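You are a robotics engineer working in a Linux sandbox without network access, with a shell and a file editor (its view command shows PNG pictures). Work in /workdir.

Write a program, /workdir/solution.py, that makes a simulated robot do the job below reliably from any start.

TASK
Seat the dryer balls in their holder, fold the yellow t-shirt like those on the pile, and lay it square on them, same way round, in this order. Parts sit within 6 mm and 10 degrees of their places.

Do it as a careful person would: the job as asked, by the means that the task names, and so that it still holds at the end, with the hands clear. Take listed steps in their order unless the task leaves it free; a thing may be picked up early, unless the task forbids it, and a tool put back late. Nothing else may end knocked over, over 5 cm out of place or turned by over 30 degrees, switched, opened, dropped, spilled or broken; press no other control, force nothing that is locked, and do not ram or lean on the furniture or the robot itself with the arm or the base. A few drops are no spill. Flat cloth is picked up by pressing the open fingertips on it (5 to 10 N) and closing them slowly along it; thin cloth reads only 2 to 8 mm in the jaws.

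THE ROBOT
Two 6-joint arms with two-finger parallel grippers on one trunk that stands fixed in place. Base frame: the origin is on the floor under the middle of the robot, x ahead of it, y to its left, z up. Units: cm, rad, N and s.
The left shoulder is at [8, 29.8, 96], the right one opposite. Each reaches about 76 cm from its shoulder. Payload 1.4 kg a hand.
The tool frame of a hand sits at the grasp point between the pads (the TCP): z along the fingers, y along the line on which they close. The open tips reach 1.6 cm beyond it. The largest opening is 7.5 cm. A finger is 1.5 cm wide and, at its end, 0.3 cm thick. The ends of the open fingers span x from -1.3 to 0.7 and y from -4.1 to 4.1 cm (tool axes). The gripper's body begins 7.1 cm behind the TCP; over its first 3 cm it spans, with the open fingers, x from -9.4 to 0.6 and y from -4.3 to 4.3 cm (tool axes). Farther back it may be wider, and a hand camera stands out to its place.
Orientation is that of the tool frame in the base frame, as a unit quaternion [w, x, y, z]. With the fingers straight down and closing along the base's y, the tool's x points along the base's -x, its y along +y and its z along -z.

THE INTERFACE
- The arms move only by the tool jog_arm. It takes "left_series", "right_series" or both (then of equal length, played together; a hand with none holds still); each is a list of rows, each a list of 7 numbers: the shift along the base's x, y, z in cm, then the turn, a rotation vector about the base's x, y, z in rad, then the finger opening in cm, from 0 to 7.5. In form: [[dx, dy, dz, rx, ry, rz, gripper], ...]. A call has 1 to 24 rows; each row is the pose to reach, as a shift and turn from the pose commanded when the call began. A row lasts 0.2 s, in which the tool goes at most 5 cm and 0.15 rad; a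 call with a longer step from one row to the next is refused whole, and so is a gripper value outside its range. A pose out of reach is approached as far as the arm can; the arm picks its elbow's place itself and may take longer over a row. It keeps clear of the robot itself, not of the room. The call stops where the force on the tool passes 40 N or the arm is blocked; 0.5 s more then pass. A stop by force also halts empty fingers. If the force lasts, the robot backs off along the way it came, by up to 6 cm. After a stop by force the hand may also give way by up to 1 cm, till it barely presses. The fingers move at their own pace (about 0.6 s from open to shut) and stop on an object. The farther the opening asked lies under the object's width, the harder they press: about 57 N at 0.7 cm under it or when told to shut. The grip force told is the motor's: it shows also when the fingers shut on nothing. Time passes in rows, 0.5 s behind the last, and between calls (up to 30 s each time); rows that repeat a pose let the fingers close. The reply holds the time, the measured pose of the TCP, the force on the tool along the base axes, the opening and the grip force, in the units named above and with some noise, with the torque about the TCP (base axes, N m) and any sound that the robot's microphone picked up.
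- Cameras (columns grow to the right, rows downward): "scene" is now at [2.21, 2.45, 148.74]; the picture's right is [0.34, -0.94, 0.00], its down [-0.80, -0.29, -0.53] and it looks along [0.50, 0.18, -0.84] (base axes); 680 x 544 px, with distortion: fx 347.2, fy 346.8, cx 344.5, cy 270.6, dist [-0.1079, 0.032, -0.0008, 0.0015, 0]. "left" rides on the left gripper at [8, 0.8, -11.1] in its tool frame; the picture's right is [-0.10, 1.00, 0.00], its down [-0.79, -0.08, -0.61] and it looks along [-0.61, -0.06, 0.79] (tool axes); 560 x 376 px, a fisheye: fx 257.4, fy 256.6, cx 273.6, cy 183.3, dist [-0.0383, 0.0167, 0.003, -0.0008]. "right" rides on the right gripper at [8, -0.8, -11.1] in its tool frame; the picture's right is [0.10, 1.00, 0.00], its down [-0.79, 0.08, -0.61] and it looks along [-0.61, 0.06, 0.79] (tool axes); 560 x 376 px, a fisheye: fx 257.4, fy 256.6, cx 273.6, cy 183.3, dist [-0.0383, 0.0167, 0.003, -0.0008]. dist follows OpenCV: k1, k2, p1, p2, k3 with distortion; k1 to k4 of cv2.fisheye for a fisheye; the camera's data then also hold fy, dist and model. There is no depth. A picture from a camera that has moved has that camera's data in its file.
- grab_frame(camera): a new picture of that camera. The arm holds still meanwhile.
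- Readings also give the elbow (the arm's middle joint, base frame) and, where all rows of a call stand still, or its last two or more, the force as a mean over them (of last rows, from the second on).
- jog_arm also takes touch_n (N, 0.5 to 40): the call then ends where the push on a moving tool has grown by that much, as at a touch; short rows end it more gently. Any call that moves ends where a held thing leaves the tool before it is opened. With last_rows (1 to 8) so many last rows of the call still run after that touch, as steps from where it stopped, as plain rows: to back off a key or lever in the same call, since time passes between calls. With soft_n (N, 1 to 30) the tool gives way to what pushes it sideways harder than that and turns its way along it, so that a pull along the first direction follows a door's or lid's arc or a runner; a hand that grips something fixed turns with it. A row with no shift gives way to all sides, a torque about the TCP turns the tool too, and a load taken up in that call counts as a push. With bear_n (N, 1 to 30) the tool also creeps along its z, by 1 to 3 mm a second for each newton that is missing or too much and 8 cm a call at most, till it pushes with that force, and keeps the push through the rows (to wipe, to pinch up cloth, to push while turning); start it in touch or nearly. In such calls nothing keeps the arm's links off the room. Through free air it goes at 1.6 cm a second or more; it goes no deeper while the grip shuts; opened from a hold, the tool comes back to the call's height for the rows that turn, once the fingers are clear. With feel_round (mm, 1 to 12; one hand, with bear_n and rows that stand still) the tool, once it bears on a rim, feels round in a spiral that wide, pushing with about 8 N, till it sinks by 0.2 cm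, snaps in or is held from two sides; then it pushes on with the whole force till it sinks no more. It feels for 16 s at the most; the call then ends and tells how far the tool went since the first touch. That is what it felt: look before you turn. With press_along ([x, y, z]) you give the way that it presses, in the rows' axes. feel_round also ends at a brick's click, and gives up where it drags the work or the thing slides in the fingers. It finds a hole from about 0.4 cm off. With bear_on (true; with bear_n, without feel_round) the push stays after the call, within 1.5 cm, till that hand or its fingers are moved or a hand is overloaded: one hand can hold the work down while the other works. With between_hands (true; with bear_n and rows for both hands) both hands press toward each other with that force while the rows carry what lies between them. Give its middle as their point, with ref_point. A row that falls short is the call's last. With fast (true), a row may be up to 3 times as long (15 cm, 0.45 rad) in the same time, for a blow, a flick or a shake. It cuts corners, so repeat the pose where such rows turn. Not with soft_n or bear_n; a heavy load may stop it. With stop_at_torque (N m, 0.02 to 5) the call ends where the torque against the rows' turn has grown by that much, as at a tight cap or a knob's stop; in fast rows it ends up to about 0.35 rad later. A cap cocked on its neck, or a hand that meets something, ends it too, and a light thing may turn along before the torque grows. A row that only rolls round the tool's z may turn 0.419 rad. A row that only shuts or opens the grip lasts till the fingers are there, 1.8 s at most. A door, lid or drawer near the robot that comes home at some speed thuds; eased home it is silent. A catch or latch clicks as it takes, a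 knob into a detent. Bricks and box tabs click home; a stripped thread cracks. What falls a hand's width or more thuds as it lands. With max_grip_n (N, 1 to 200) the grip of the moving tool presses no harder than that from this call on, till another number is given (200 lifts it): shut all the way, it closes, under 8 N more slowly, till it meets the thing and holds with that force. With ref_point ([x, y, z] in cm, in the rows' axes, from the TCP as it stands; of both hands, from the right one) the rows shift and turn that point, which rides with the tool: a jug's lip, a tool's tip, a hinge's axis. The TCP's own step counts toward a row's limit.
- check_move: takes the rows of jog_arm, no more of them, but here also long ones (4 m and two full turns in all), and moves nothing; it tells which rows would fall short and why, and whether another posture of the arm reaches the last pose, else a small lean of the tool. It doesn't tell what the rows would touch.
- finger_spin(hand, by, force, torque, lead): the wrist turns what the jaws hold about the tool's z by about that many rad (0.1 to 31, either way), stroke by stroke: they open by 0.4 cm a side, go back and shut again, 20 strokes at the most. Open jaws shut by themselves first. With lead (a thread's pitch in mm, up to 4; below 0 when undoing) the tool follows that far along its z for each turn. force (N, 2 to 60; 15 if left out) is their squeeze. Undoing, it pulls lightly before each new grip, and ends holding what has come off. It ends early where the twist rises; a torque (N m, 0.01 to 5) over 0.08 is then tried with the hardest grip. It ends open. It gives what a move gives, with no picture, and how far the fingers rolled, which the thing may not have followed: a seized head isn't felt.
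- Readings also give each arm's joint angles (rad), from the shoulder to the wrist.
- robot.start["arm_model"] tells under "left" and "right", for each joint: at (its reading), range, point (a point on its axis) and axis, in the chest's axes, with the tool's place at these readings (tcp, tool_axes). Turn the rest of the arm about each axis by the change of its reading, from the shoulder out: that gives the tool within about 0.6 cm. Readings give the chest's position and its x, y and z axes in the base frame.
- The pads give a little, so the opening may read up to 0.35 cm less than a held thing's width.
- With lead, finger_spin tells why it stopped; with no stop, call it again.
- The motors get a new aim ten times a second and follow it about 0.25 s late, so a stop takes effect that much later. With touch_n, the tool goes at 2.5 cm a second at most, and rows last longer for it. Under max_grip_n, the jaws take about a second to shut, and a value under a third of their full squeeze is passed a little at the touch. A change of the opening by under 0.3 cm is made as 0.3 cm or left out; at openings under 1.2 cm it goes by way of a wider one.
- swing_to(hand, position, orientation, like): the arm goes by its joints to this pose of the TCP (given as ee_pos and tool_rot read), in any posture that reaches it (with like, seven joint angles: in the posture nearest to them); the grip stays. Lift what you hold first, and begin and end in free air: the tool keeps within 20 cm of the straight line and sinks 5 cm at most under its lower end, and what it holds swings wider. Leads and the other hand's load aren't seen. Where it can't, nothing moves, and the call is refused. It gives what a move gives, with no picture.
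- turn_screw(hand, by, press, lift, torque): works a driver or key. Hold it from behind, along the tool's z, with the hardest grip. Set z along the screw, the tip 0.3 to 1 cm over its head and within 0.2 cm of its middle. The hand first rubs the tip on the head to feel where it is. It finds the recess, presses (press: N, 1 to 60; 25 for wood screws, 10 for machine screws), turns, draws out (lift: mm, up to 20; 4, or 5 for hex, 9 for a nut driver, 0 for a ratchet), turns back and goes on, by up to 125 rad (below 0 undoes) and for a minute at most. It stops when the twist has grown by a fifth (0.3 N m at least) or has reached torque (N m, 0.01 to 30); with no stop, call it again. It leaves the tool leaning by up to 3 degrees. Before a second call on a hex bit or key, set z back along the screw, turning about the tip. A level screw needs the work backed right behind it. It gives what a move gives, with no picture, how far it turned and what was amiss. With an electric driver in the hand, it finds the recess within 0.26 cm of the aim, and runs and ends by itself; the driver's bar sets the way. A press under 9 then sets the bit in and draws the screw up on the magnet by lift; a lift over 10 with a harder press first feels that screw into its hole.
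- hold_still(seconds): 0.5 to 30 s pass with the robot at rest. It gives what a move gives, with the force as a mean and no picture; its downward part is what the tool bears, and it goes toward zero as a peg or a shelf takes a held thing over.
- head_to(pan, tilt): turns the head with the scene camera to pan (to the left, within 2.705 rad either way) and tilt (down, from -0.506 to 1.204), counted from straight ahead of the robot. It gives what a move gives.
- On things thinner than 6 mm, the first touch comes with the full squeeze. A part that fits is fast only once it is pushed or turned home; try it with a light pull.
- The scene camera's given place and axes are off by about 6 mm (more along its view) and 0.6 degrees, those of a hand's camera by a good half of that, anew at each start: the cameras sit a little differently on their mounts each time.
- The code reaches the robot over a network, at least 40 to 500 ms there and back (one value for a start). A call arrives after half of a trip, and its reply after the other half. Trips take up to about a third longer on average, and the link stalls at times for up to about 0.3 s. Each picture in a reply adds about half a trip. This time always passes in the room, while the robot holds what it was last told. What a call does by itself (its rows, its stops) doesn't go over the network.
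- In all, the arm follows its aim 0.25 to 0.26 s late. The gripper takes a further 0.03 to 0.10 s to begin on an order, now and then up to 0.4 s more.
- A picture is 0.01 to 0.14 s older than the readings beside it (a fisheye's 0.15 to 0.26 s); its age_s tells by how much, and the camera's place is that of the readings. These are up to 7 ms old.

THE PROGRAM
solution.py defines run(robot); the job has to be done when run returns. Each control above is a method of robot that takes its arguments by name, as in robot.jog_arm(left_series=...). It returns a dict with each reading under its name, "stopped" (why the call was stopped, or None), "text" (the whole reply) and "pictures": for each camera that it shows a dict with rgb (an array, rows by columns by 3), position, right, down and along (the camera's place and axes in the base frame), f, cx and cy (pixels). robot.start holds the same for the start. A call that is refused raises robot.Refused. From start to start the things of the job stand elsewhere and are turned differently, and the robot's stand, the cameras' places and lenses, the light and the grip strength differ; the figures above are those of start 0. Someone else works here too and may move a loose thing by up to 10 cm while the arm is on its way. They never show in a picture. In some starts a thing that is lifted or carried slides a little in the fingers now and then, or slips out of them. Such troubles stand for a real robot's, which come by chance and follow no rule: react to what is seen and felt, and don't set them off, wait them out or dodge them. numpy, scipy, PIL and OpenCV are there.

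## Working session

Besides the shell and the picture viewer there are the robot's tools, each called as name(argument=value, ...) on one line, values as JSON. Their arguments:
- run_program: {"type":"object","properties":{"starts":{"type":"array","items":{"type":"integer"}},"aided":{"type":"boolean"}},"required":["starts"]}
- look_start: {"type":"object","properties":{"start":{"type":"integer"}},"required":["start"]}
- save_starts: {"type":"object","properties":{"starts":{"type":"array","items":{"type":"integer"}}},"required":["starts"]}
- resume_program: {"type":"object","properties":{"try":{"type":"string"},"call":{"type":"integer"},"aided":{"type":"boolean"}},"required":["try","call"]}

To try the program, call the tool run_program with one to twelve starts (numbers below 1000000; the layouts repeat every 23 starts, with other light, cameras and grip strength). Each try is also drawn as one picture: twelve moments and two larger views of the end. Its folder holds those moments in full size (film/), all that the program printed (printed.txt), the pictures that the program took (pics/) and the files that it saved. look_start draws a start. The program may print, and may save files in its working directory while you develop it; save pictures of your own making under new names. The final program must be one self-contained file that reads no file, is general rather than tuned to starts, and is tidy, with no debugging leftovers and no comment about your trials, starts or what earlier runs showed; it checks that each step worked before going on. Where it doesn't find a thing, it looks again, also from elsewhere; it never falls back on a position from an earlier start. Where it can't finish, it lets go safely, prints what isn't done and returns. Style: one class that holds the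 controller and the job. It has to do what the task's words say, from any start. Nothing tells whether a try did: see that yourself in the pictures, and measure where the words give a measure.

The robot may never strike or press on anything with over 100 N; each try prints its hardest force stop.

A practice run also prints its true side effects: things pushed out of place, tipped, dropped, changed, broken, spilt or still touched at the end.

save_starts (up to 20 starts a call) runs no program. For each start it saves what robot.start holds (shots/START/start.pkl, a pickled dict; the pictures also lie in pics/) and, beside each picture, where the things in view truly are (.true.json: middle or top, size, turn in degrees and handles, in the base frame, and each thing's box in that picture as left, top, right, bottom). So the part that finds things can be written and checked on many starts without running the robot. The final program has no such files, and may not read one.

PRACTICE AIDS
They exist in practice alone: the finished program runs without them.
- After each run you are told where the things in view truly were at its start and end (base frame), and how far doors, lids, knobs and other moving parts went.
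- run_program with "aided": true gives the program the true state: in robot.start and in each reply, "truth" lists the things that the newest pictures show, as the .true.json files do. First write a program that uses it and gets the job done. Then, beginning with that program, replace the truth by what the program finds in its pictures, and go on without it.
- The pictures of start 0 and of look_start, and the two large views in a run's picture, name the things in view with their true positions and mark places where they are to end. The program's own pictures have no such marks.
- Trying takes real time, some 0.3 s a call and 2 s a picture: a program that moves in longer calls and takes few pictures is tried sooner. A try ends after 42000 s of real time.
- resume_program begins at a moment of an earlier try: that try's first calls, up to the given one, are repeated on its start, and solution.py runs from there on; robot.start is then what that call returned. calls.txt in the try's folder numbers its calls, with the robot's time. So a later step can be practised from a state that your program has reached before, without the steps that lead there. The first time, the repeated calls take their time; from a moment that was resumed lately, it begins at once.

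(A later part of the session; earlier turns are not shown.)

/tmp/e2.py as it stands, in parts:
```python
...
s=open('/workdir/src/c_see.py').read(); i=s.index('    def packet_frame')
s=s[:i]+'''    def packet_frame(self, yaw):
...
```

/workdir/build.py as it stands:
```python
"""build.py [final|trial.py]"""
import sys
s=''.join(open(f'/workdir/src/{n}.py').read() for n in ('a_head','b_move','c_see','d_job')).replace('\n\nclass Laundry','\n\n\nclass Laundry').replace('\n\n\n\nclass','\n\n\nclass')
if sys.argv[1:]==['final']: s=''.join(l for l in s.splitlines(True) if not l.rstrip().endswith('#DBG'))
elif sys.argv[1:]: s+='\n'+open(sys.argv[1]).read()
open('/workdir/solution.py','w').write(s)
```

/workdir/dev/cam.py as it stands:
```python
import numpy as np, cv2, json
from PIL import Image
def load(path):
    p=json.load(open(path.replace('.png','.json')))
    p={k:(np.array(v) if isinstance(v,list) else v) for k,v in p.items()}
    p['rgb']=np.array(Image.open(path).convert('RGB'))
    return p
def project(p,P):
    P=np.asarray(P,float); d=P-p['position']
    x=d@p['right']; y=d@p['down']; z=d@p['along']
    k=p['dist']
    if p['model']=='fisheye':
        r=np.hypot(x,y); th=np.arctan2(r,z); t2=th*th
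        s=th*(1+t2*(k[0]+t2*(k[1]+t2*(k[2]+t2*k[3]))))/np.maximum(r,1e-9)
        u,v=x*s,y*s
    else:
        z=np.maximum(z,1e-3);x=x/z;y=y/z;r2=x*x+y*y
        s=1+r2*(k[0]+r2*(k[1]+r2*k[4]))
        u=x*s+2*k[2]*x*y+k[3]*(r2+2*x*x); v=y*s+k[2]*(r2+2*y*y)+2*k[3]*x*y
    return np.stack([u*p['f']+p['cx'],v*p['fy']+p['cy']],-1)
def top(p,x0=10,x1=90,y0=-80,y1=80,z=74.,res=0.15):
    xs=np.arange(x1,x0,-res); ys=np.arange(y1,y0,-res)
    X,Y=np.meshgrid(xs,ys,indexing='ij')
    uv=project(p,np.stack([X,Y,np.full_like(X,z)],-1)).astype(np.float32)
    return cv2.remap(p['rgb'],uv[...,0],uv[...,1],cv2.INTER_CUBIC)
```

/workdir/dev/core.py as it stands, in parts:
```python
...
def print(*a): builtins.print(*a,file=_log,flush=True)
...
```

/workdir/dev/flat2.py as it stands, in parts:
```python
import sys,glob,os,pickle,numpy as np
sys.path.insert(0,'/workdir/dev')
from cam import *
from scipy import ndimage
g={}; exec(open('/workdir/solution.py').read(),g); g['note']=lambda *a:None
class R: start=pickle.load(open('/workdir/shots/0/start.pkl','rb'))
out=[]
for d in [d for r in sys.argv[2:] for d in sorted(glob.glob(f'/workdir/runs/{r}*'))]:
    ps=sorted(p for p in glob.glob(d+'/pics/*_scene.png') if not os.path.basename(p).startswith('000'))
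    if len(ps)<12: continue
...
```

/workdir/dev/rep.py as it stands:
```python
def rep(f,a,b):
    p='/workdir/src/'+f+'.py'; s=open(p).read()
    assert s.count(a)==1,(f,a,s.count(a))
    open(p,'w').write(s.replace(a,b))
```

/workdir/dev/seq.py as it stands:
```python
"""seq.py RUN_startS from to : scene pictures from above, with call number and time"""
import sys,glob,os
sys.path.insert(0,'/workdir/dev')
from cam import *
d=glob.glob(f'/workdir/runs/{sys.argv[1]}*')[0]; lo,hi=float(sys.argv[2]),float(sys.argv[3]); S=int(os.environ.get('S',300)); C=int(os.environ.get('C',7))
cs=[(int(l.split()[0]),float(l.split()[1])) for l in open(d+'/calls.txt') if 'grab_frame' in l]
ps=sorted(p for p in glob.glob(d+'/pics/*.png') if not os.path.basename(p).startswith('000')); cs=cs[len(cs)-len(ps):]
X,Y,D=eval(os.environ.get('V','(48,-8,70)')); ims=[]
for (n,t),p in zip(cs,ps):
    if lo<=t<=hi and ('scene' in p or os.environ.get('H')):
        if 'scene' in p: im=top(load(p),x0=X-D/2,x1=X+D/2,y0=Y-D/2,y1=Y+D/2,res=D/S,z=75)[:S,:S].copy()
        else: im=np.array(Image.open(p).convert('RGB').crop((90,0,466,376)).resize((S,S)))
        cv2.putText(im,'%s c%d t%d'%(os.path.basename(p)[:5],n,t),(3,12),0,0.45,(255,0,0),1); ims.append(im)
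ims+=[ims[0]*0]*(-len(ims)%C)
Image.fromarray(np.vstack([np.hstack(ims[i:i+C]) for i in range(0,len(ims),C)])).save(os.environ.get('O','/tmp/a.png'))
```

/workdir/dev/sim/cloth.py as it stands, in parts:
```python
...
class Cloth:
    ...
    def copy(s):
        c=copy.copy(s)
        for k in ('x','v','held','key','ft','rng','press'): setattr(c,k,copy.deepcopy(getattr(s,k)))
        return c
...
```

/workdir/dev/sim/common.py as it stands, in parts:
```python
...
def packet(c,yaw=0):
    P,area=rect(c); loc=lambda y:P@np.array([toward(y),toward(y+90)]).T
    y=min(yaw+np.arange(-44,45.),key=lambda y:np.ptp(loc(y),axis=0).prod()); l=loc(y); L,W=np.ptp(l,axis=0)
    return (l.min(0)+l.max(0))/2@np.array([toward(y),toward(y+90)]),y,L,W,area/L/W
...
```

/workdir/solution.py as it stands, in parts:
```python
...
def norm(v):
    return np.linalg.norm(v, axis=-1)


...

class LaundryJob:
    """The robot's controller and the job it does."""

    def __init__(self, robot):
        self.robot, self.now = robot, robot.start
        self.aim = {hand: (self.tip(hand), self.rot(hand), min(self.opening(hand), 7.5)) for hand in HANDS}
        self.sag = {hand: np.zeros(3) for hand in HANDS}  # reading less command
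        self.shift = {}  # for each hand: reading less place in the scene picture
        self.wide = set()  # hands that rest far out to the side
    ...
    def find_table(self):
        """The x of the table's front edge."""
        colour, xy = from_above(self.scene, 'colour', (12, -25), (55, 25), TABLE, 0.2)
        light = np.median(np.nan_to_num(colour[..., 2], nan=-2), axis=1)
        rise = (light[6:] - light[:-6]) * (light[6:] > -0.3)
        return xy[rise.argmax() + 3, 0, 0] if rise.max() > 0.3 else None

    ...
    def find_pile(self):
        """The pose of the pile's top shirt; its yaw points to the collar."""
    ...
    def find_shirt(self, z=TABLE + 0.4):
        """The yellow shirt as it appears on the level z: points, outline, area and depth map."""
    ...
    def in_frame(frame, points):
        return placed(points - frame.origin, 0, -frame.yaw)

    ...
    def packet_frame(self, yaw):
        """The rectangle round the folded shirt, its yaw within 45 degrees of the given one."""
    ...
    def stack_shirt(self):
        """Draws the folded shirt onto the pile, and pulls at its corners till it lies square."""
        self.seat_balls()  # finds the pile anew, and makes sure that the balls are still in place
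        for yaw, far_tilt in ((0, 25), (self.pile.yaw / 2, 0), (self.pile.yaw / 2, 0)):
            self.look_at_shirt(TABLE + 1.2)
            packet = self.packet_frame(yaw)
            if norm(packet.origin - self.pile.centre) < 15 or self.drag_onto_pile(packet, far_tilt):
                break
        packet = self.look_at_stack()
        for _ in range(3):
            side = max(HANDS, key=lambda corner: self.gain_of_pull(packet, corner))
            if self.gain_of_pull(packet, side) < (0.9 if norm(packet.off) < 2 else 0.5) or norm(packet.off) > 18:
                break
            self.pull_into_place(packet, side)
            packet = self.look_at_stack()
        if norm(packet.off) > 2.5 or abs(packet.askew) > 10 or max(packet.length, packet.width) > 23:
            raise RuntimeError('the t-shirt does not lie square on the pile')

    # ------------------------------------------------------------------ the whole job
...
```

View /tmp/a.png

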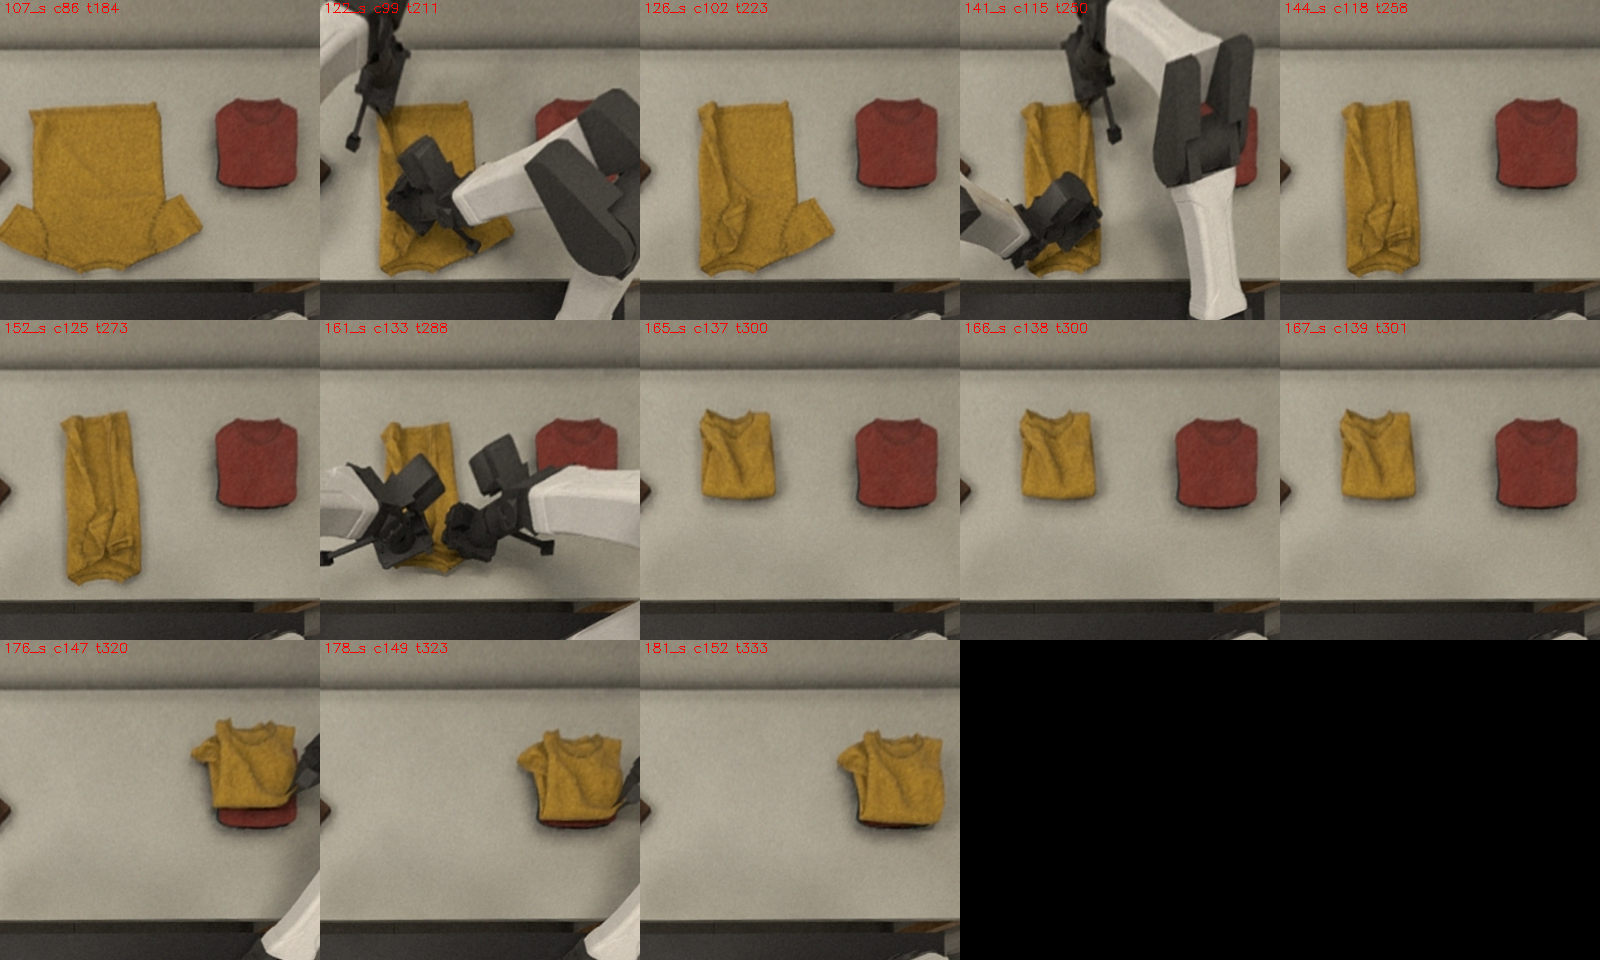

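View /tmp/b.png

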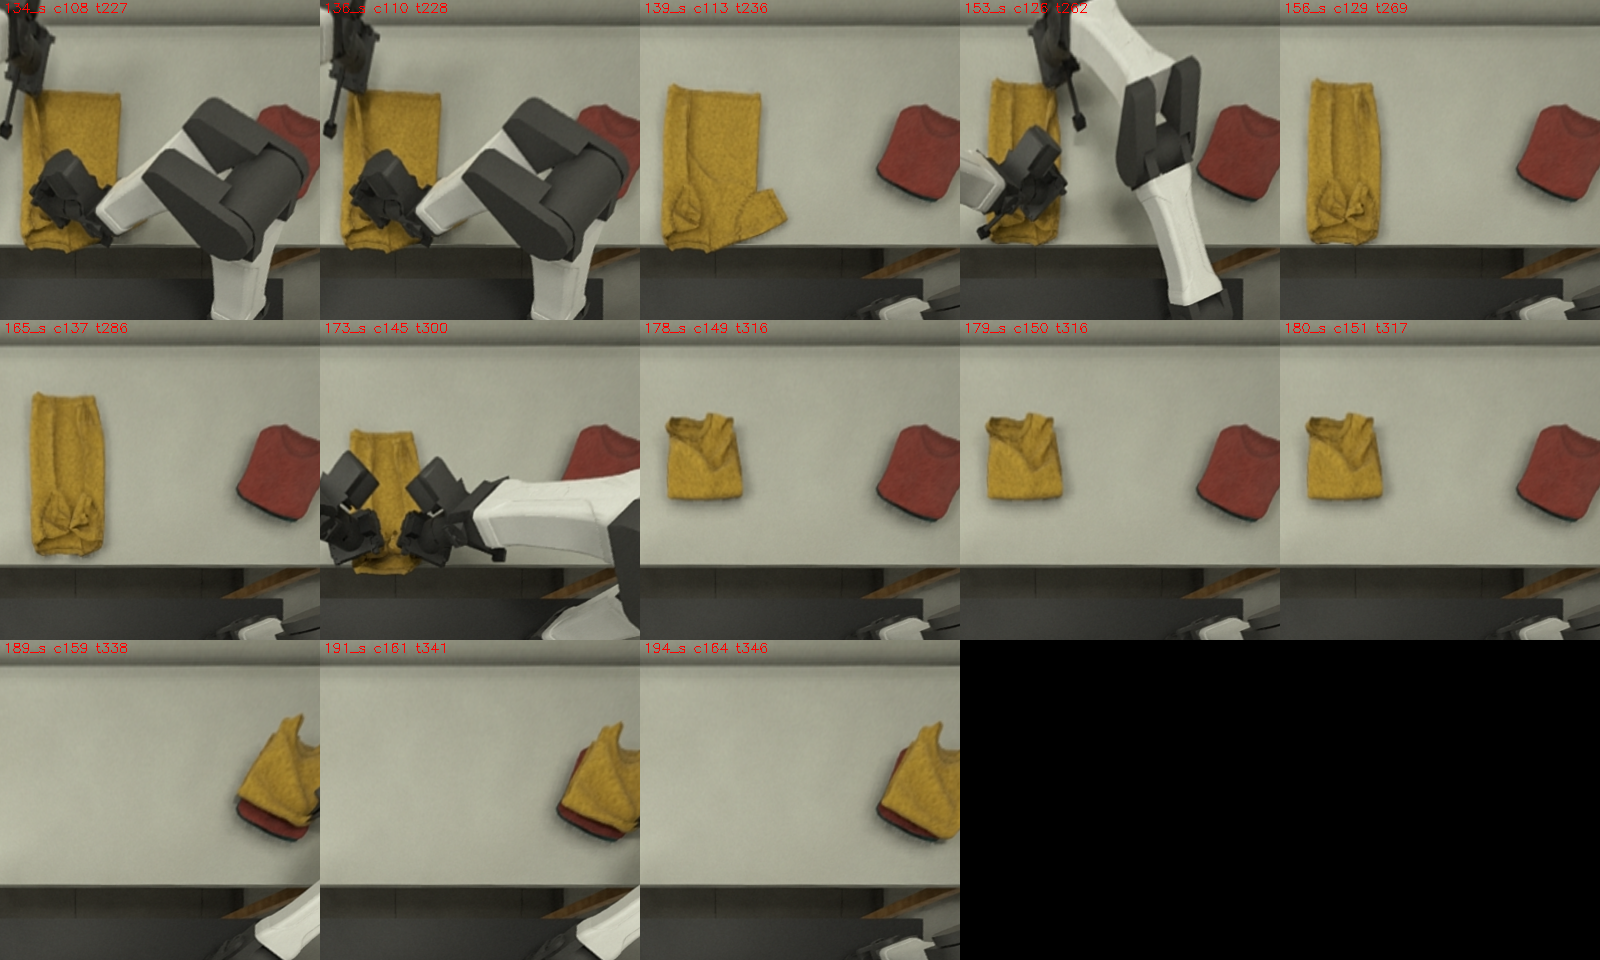

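View /tmp/c.png

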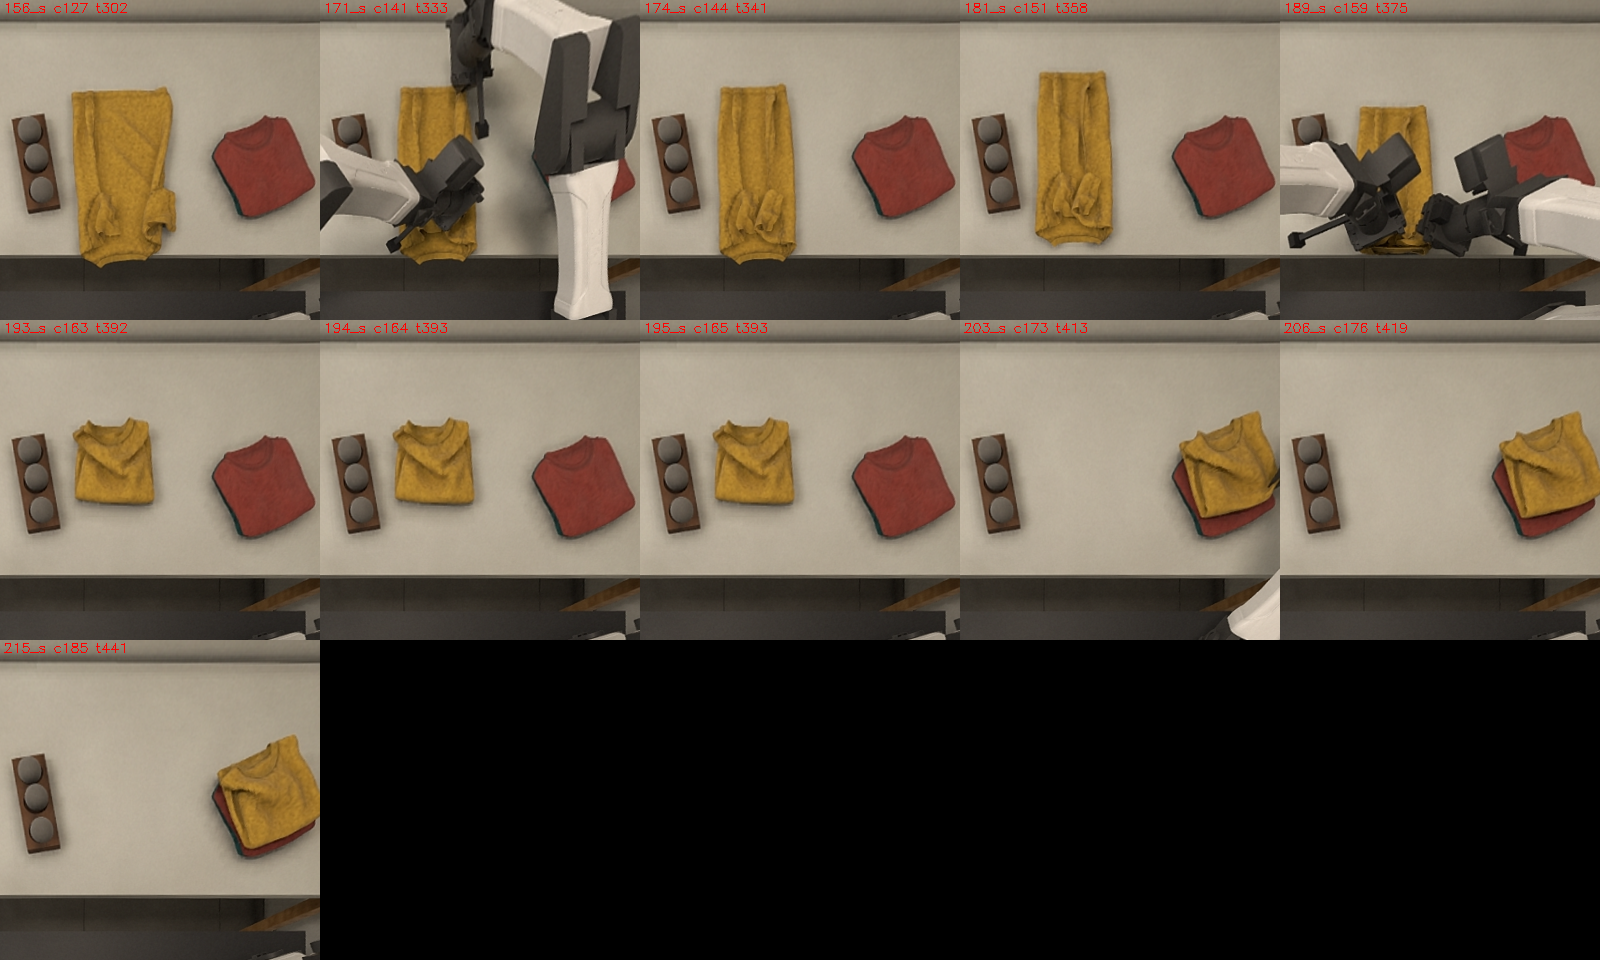

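```bash
cd /workdir; ls runs/054_start614/film | tr '\n' ' '; python3 - <<'E'
import sys,glob,os,pickle,numpy as np,cv2
sys.path.insert(0,'/workdir/dev')
from cam import *
g={}; exec(open('/workdir/solution.py').read(),g)
class R: start=pickle.load(open('/workdir/shots/0/start.pkl','rb'))
ims=[]
for d in sorted(glob.glob('runs/053*'))+sorted(glob.glob('runs/054*')):
    ps=sorted(p for p in glob.glob(d+'/pics/*_scene.png') if not os.path.basename(p).startswith('000'))
    n=[int(os.path.basename(p)[:3]) for p in ps]
    ks=[k for k in range(len(n)-2) if n[k+1]==n[k]+1 and n[k+2]==n[k]+2]
    k=ks[-1]
    j=g['LaundryJob'](R()); j.scene=g['develop'](load(ps[0])); j.edge=j.find_table()
    row=[]
    for q in (k-2,k):
        j.scene=g['develop'](load(ps[q])); s=j.find_shirt(); c=s.points.mean(0)
        D=44 if q<k else 28; S=240
        im=top(load(ps[q]),x0=c[0]-D/2,x1=c[0]+D/2,y0=c[1]-D/2,y1=c[1]+D/2,res=D/S,z=75)[:S,:S].copy()
        if q<k: im=im[:,60:180]
        else: cv2.putText(im,d[-3:],(3,12),0,0.45,(255,0,0),1)
        row.append(im)
    ims.append(np.hstack(row))
ims+=[ims[0]*0]*(-len(ims)%5)
Image.fromarray(np.vstack([np.hstack(ims[i:i+5]) for i in range(0,len(ims),5)])).save('/tmp/a.png')
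E
```

```text
00_0s.png 01_26s.png 02_55s.png 03_83s.png 04_109s.png 05_148s.png 06_191s.png 07_236s.png 08_300s.png 09_317s.png 10_338s.png 11_347s.png 
```

View /tmp/a.png

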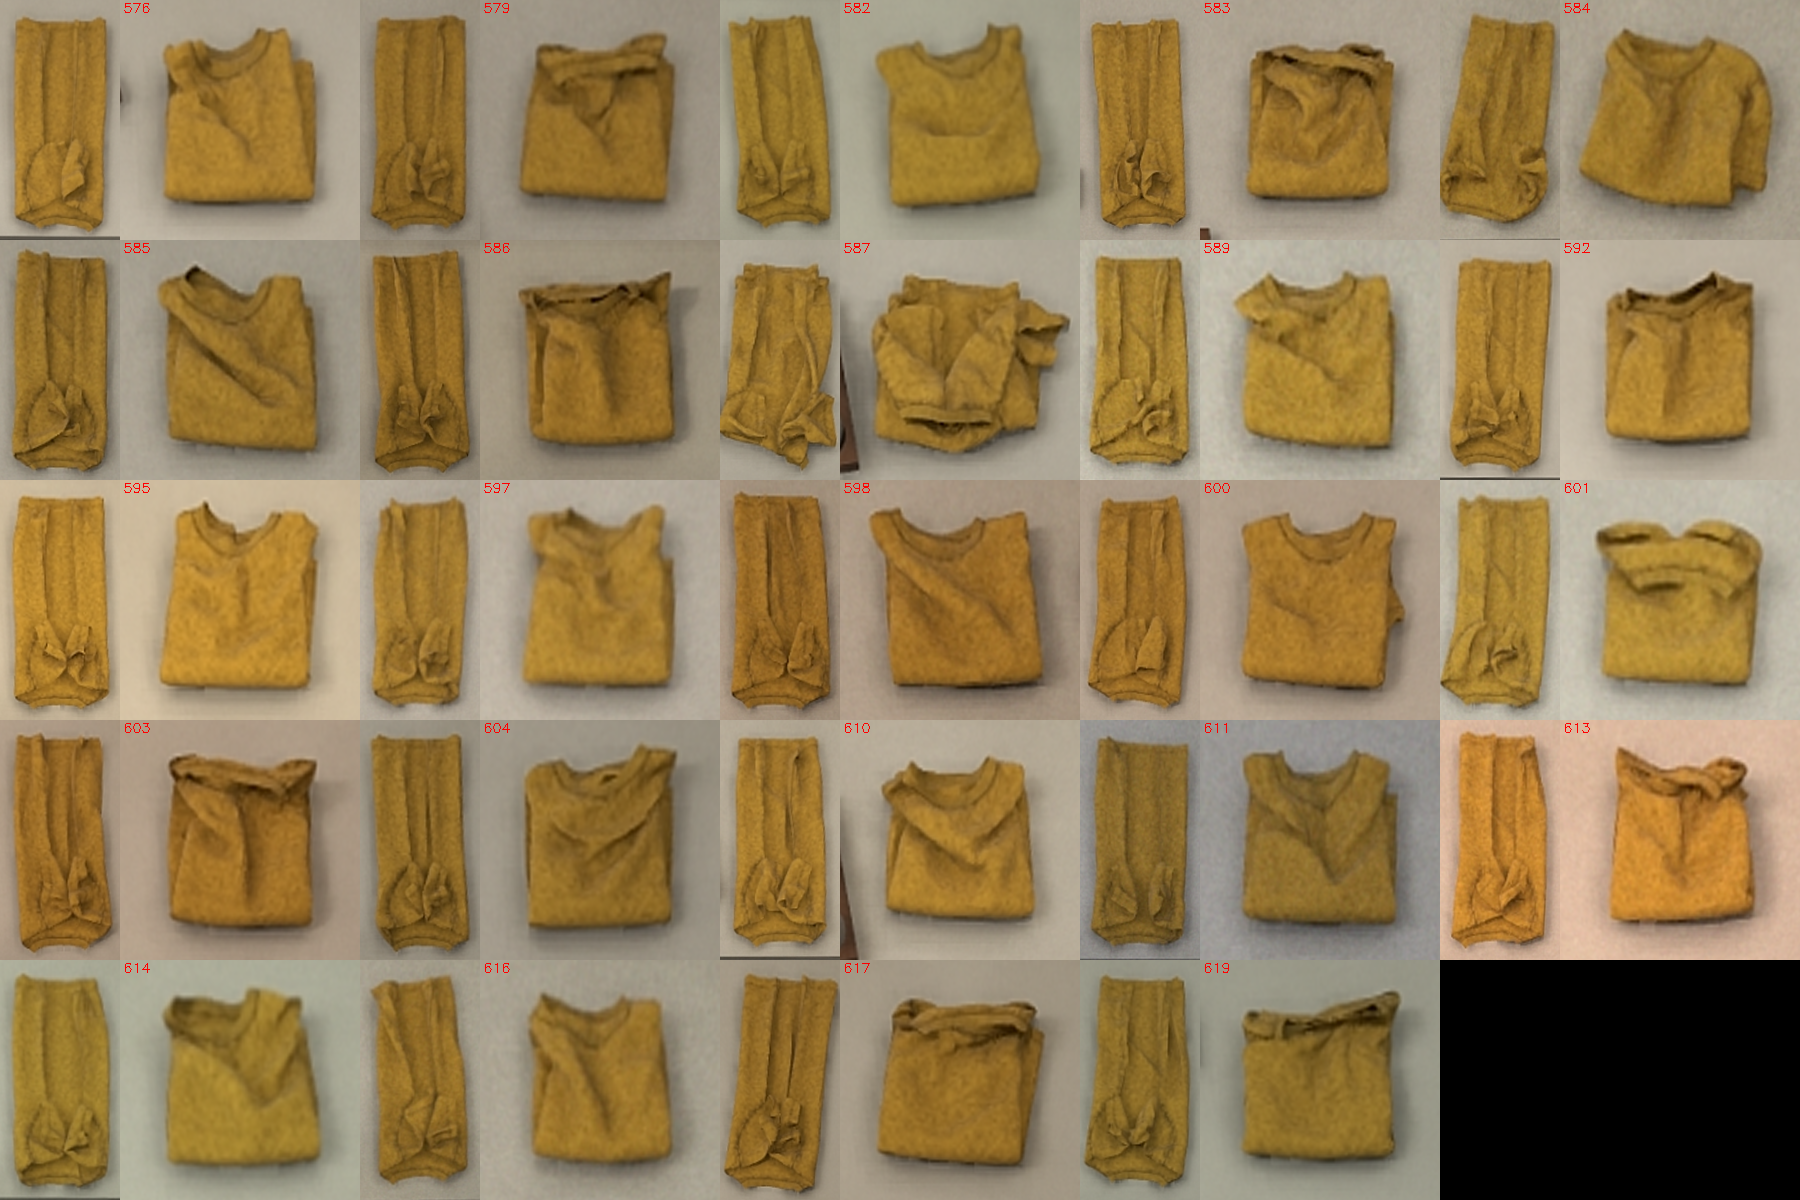

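View /workdir/runs/054_start614/film.png

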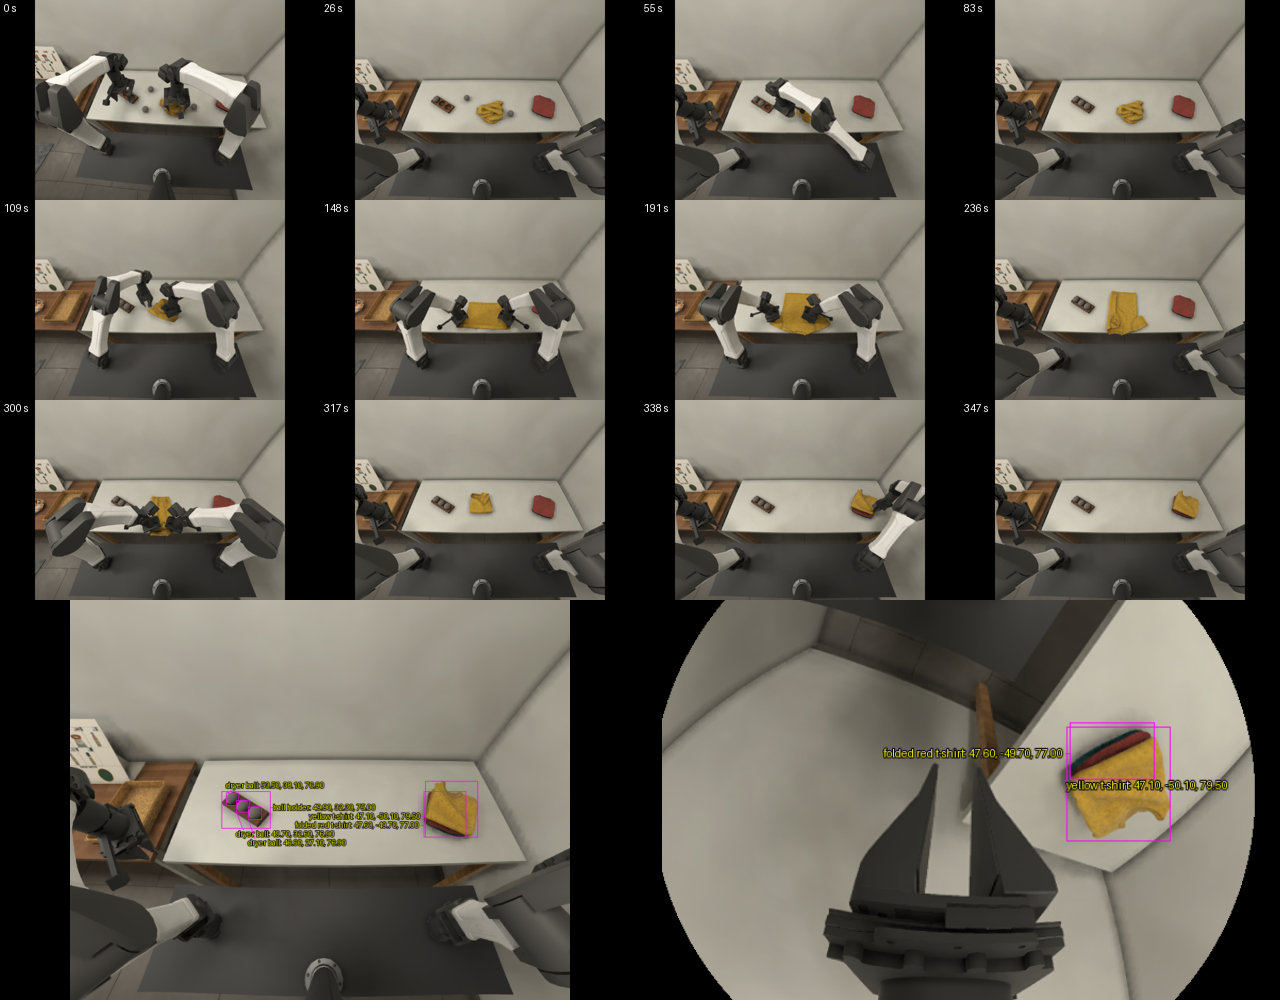

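```bash
cd /workdir; H=1 S=380 C=5 V='(54,2,30)' O=/tmp/a.png python3 dev/seq.py 054_start616 180 275; H=1 S=380 C=4 V='(48,-48,40)' O=/tmp/b.png python3 dev/seq.py 054_start614 320 400
```

```text
(no output)
```

View /tmp/a.png

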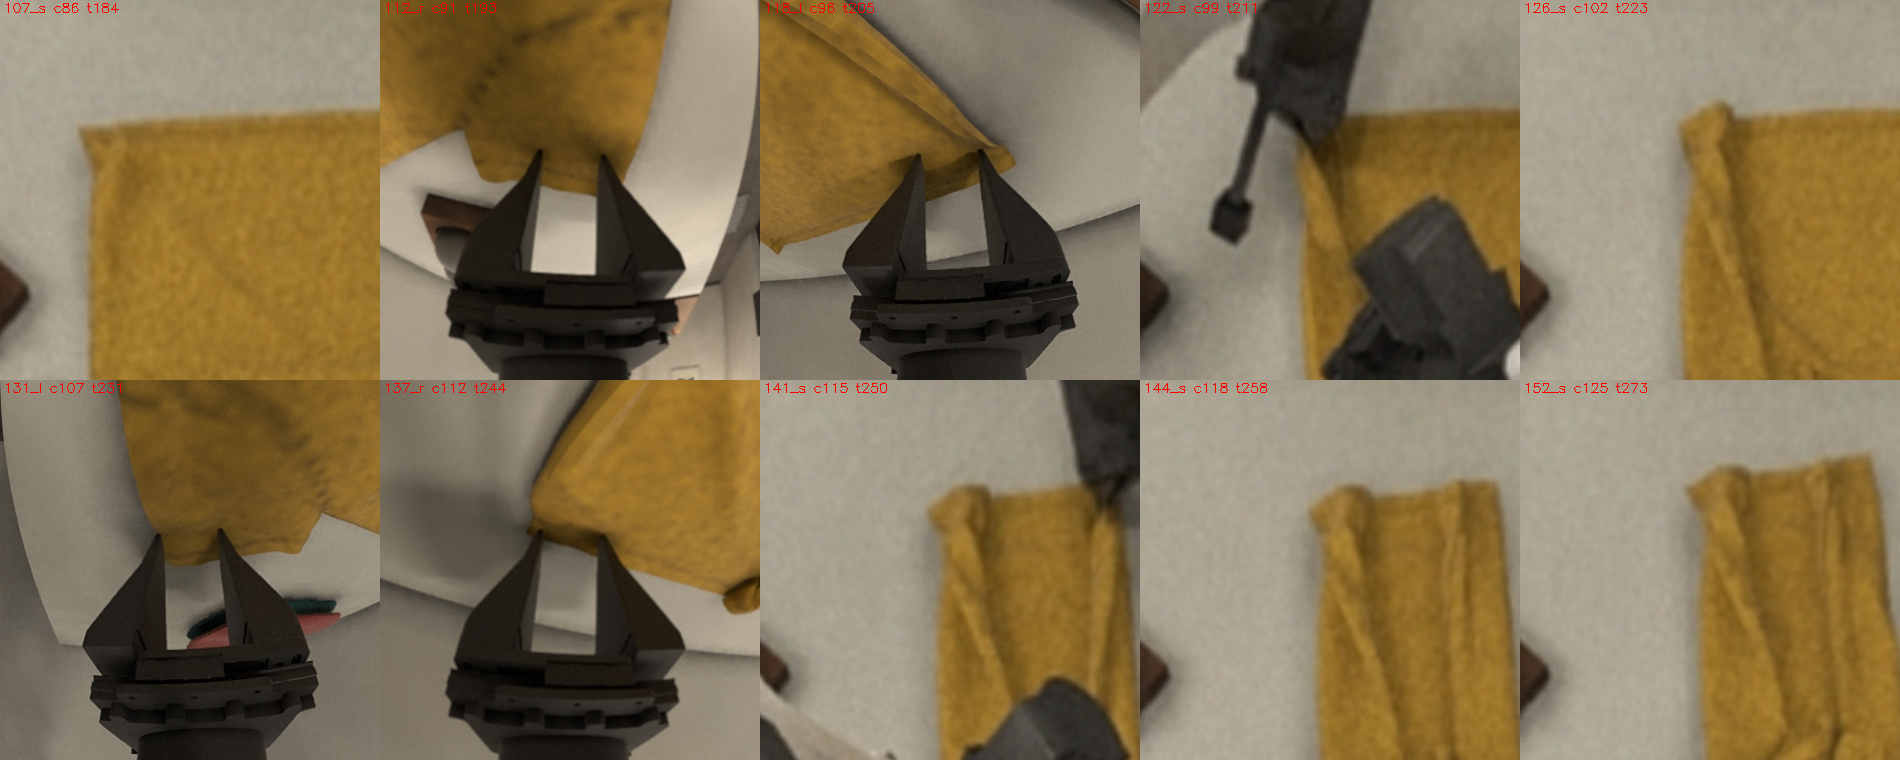

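View /tmp/b.png

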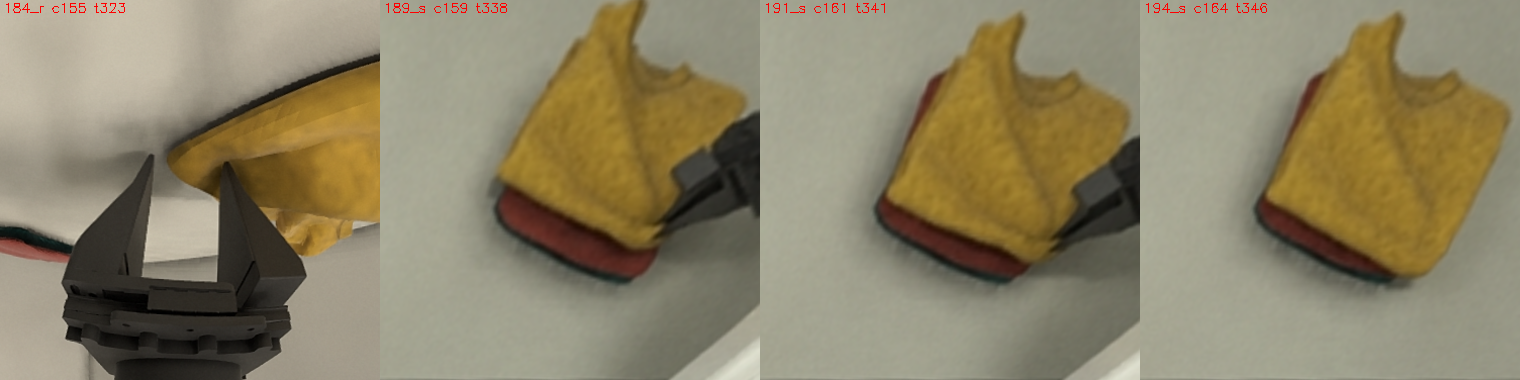

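```bash
cd /workdir; python3 - <<'E'
import sys,glob,os,pickle,numpy as np,cv2
sys.path.insert(0,'/workdir/dev')
from cam import *
g={}; exec(open('/workdir/solution.py').read(),g)
class R: start=pickle.load(open('/workdir/shots/0/start.pkl','rb'))
res=[]
for d in sorted(glob.glob('runs/05[0-4]*')):
    ps=sorted(p for p in glob.glob(d+'/pics/*_scene.png') if not os.path.basename(p).startswith('000'))
    if len(ps)<15: continue
    j=g['LaundryJob'](R()); j.scene=g['develop'](load(ps[0])); j.edge=j.find_table()
    pile=None
    for p in ps[1:4]:
        j.scene=g['develop'](load(p)); pile=j.find_pile() or pile
    j.scene=g['develop'](load(ps[-1])); j.shirt=j.find_shirt(g['PILE_TOP']+1.2)
    if j.shirt is None or pile is None: continue
    k=j.packet_frame(pile.yaw); loc=j.in_frame(k,j.shirt.points)
    lo,hi=np.percentile(loc,(3,97),axis=0); lo-=0.03*(hi-lo)/0.94; hi+=0.03*(hi-lo)/0.97
    out=max((lo-loc.min(0)).max(),(loc.max(0)-hi).max())
    res.append((round(j.shirt.area/k.length/k.width,2),round(out,1),d[5:8]+'_'+d[-3:]))
print(len(res)); print(' '.join('%s:%.2f/%.1f'%(n,f,o) for f,o,n in sorted(res)))
E
```

```text
59
053_584:0.62/3.2 054_616:0.74/2.1 053_583:0.79/1.0 050_524:0.80/1.2 050_519:0.80/1.7 050_522:0.80/1.8 050_521:0.82/1.5 054_603:0.82/1.7 054_614:0.82/2.3 054_604:0.83/1.0 051_545:0.83/1.4 053_576:0.84/1.0 052_570:0.84/1.3 053_589:0.84/1.3 050_507:0.84/1.4 050_514:0.85/0.9 050_525:0.85/0.9 051_550:0.85/0.9 052_554:0.85/0.9 051_548:0.85/1.0 052_573:0.85/1.0 054_600:0.85/1.1 051_533:0.85/1.5 052_557:0.86/1.0 053_587:0.86/1.0 054_601:0.86/1.4 052_552:0.87/0.8 052_553:0.87/0.8 053_585:0.87/0.8 054_598:0.87/0.9 052_567:0.87/1.0 051_530:0.87/1.1 052_555:0.87/1.1 054_613:0.87/1.2 050_543:0.87/1.3 052_568:0.88/0.8 051_536:0.88/0.9 052_558:0.88/0.9 052_565:0.88/0.9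 053_595:0.88/0.9 051_531:0.88/1.0 051_544:0.88/1.0 051_541:0.89/0.7 051_547:0.89/0.7 053_597:0.89/0.7 050_518:0.89/0.8 053_582:0.89/0.8 053_592:0.89/0.8 051_566:0.89/0.9 052_571:0.89/0.9 054_619:0.89/0.9 050_511:0.90/0.7 050_526:0.90/0.8 054_611:0.90/0.8 054_617:0.90/0.8 053_579:0.90/0.9 054_610:0.91/0.6 053_586:0.91/1.0 050_528:0.92/0.8
```

```bash
cd /workdir; python3 - <<'E'
import sys
sys.path.insert(0,'/workdir/dev')
from rep import rep
rep('d_job',"""        if norm(packet.off) > 2.5 or abs(packet.askew) > 10 or max(packet.length, packet.width) > 23:
            raise RuntimeError('the t-shirt does not lie square on the pile')
""","""        if norm(packet.off) > 2.5 or abs(packet.askew) > 10:
            raise RuntimeError('the t-shirt does not lie square on the pile')
        if max(packet.length, packet.width) > 23 or self.shirt.area < 0.77 * packet.length * packet.width:
            raise RuntimeError('a part of the t-shirt sticks out')
""")
E
python3 build.py final; diff solution.py /tmp/sol_054.py; awk 'length>120{print FILENAME": "FNR}' solution.py; python3 dev/mock2.py 1 | tail -3 | cut -c1-150; cp solution.py /tmp/sol_055.py
```

```text
1435c1435
<         if norm(packet.off) > 2.5 or abs(packet.askew) > 10:
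---
>         if norm(packet.off) > 2.5 or abs(packet.askew) > 10 or max(packet.length, packet.width) > 23:
1437,1438d1436
<         if max(packet.length, packet.width) > 23 or self.shirt.area < 0.77 * packet.length * packet.width:
<             raise RuntimeError('a part of the t-shirt sticks out')
== 1
Done.
414.3 cpu 6
```

```bash
cd /workdir; for d in runs/054*; do echo $d $(stat -c '%w' $d | cut -c12-19) $(stat -c %y $d/pics/003_scene.png | cut -c12-19) $(stat -c %y $d/film.png | cut -c12-19); done
```

```text
runs/054_start598 23:49:57 00:00:00 00:00:00
runs/054_start600 23:50:49 00:00:00 00:00:00
runs/054_start601 23:49:57 00:00:00 00:00:00
runs/054_start603 23:50:45 00:00:00 00:00:00
runs/054_start604 23:49:58 00:00:00 00:00:00
runs/054_start610 23:49:59 00:00:00 00:00:00
runs/054_start611 23:50:45 00:00:00 00:00:00
runs/054_start613 23:49:57 00:00:00 00:00:00
runs/054_start614 23:50:43 00:00:00 00:00:00
runs/054_start616 23:50:45 00:00:00 00:00:00
runs/054_start617 23:50:41 00:00:00 00:00:00
runs/054_start619 23:49:59 00:00:00 00:00:00
```

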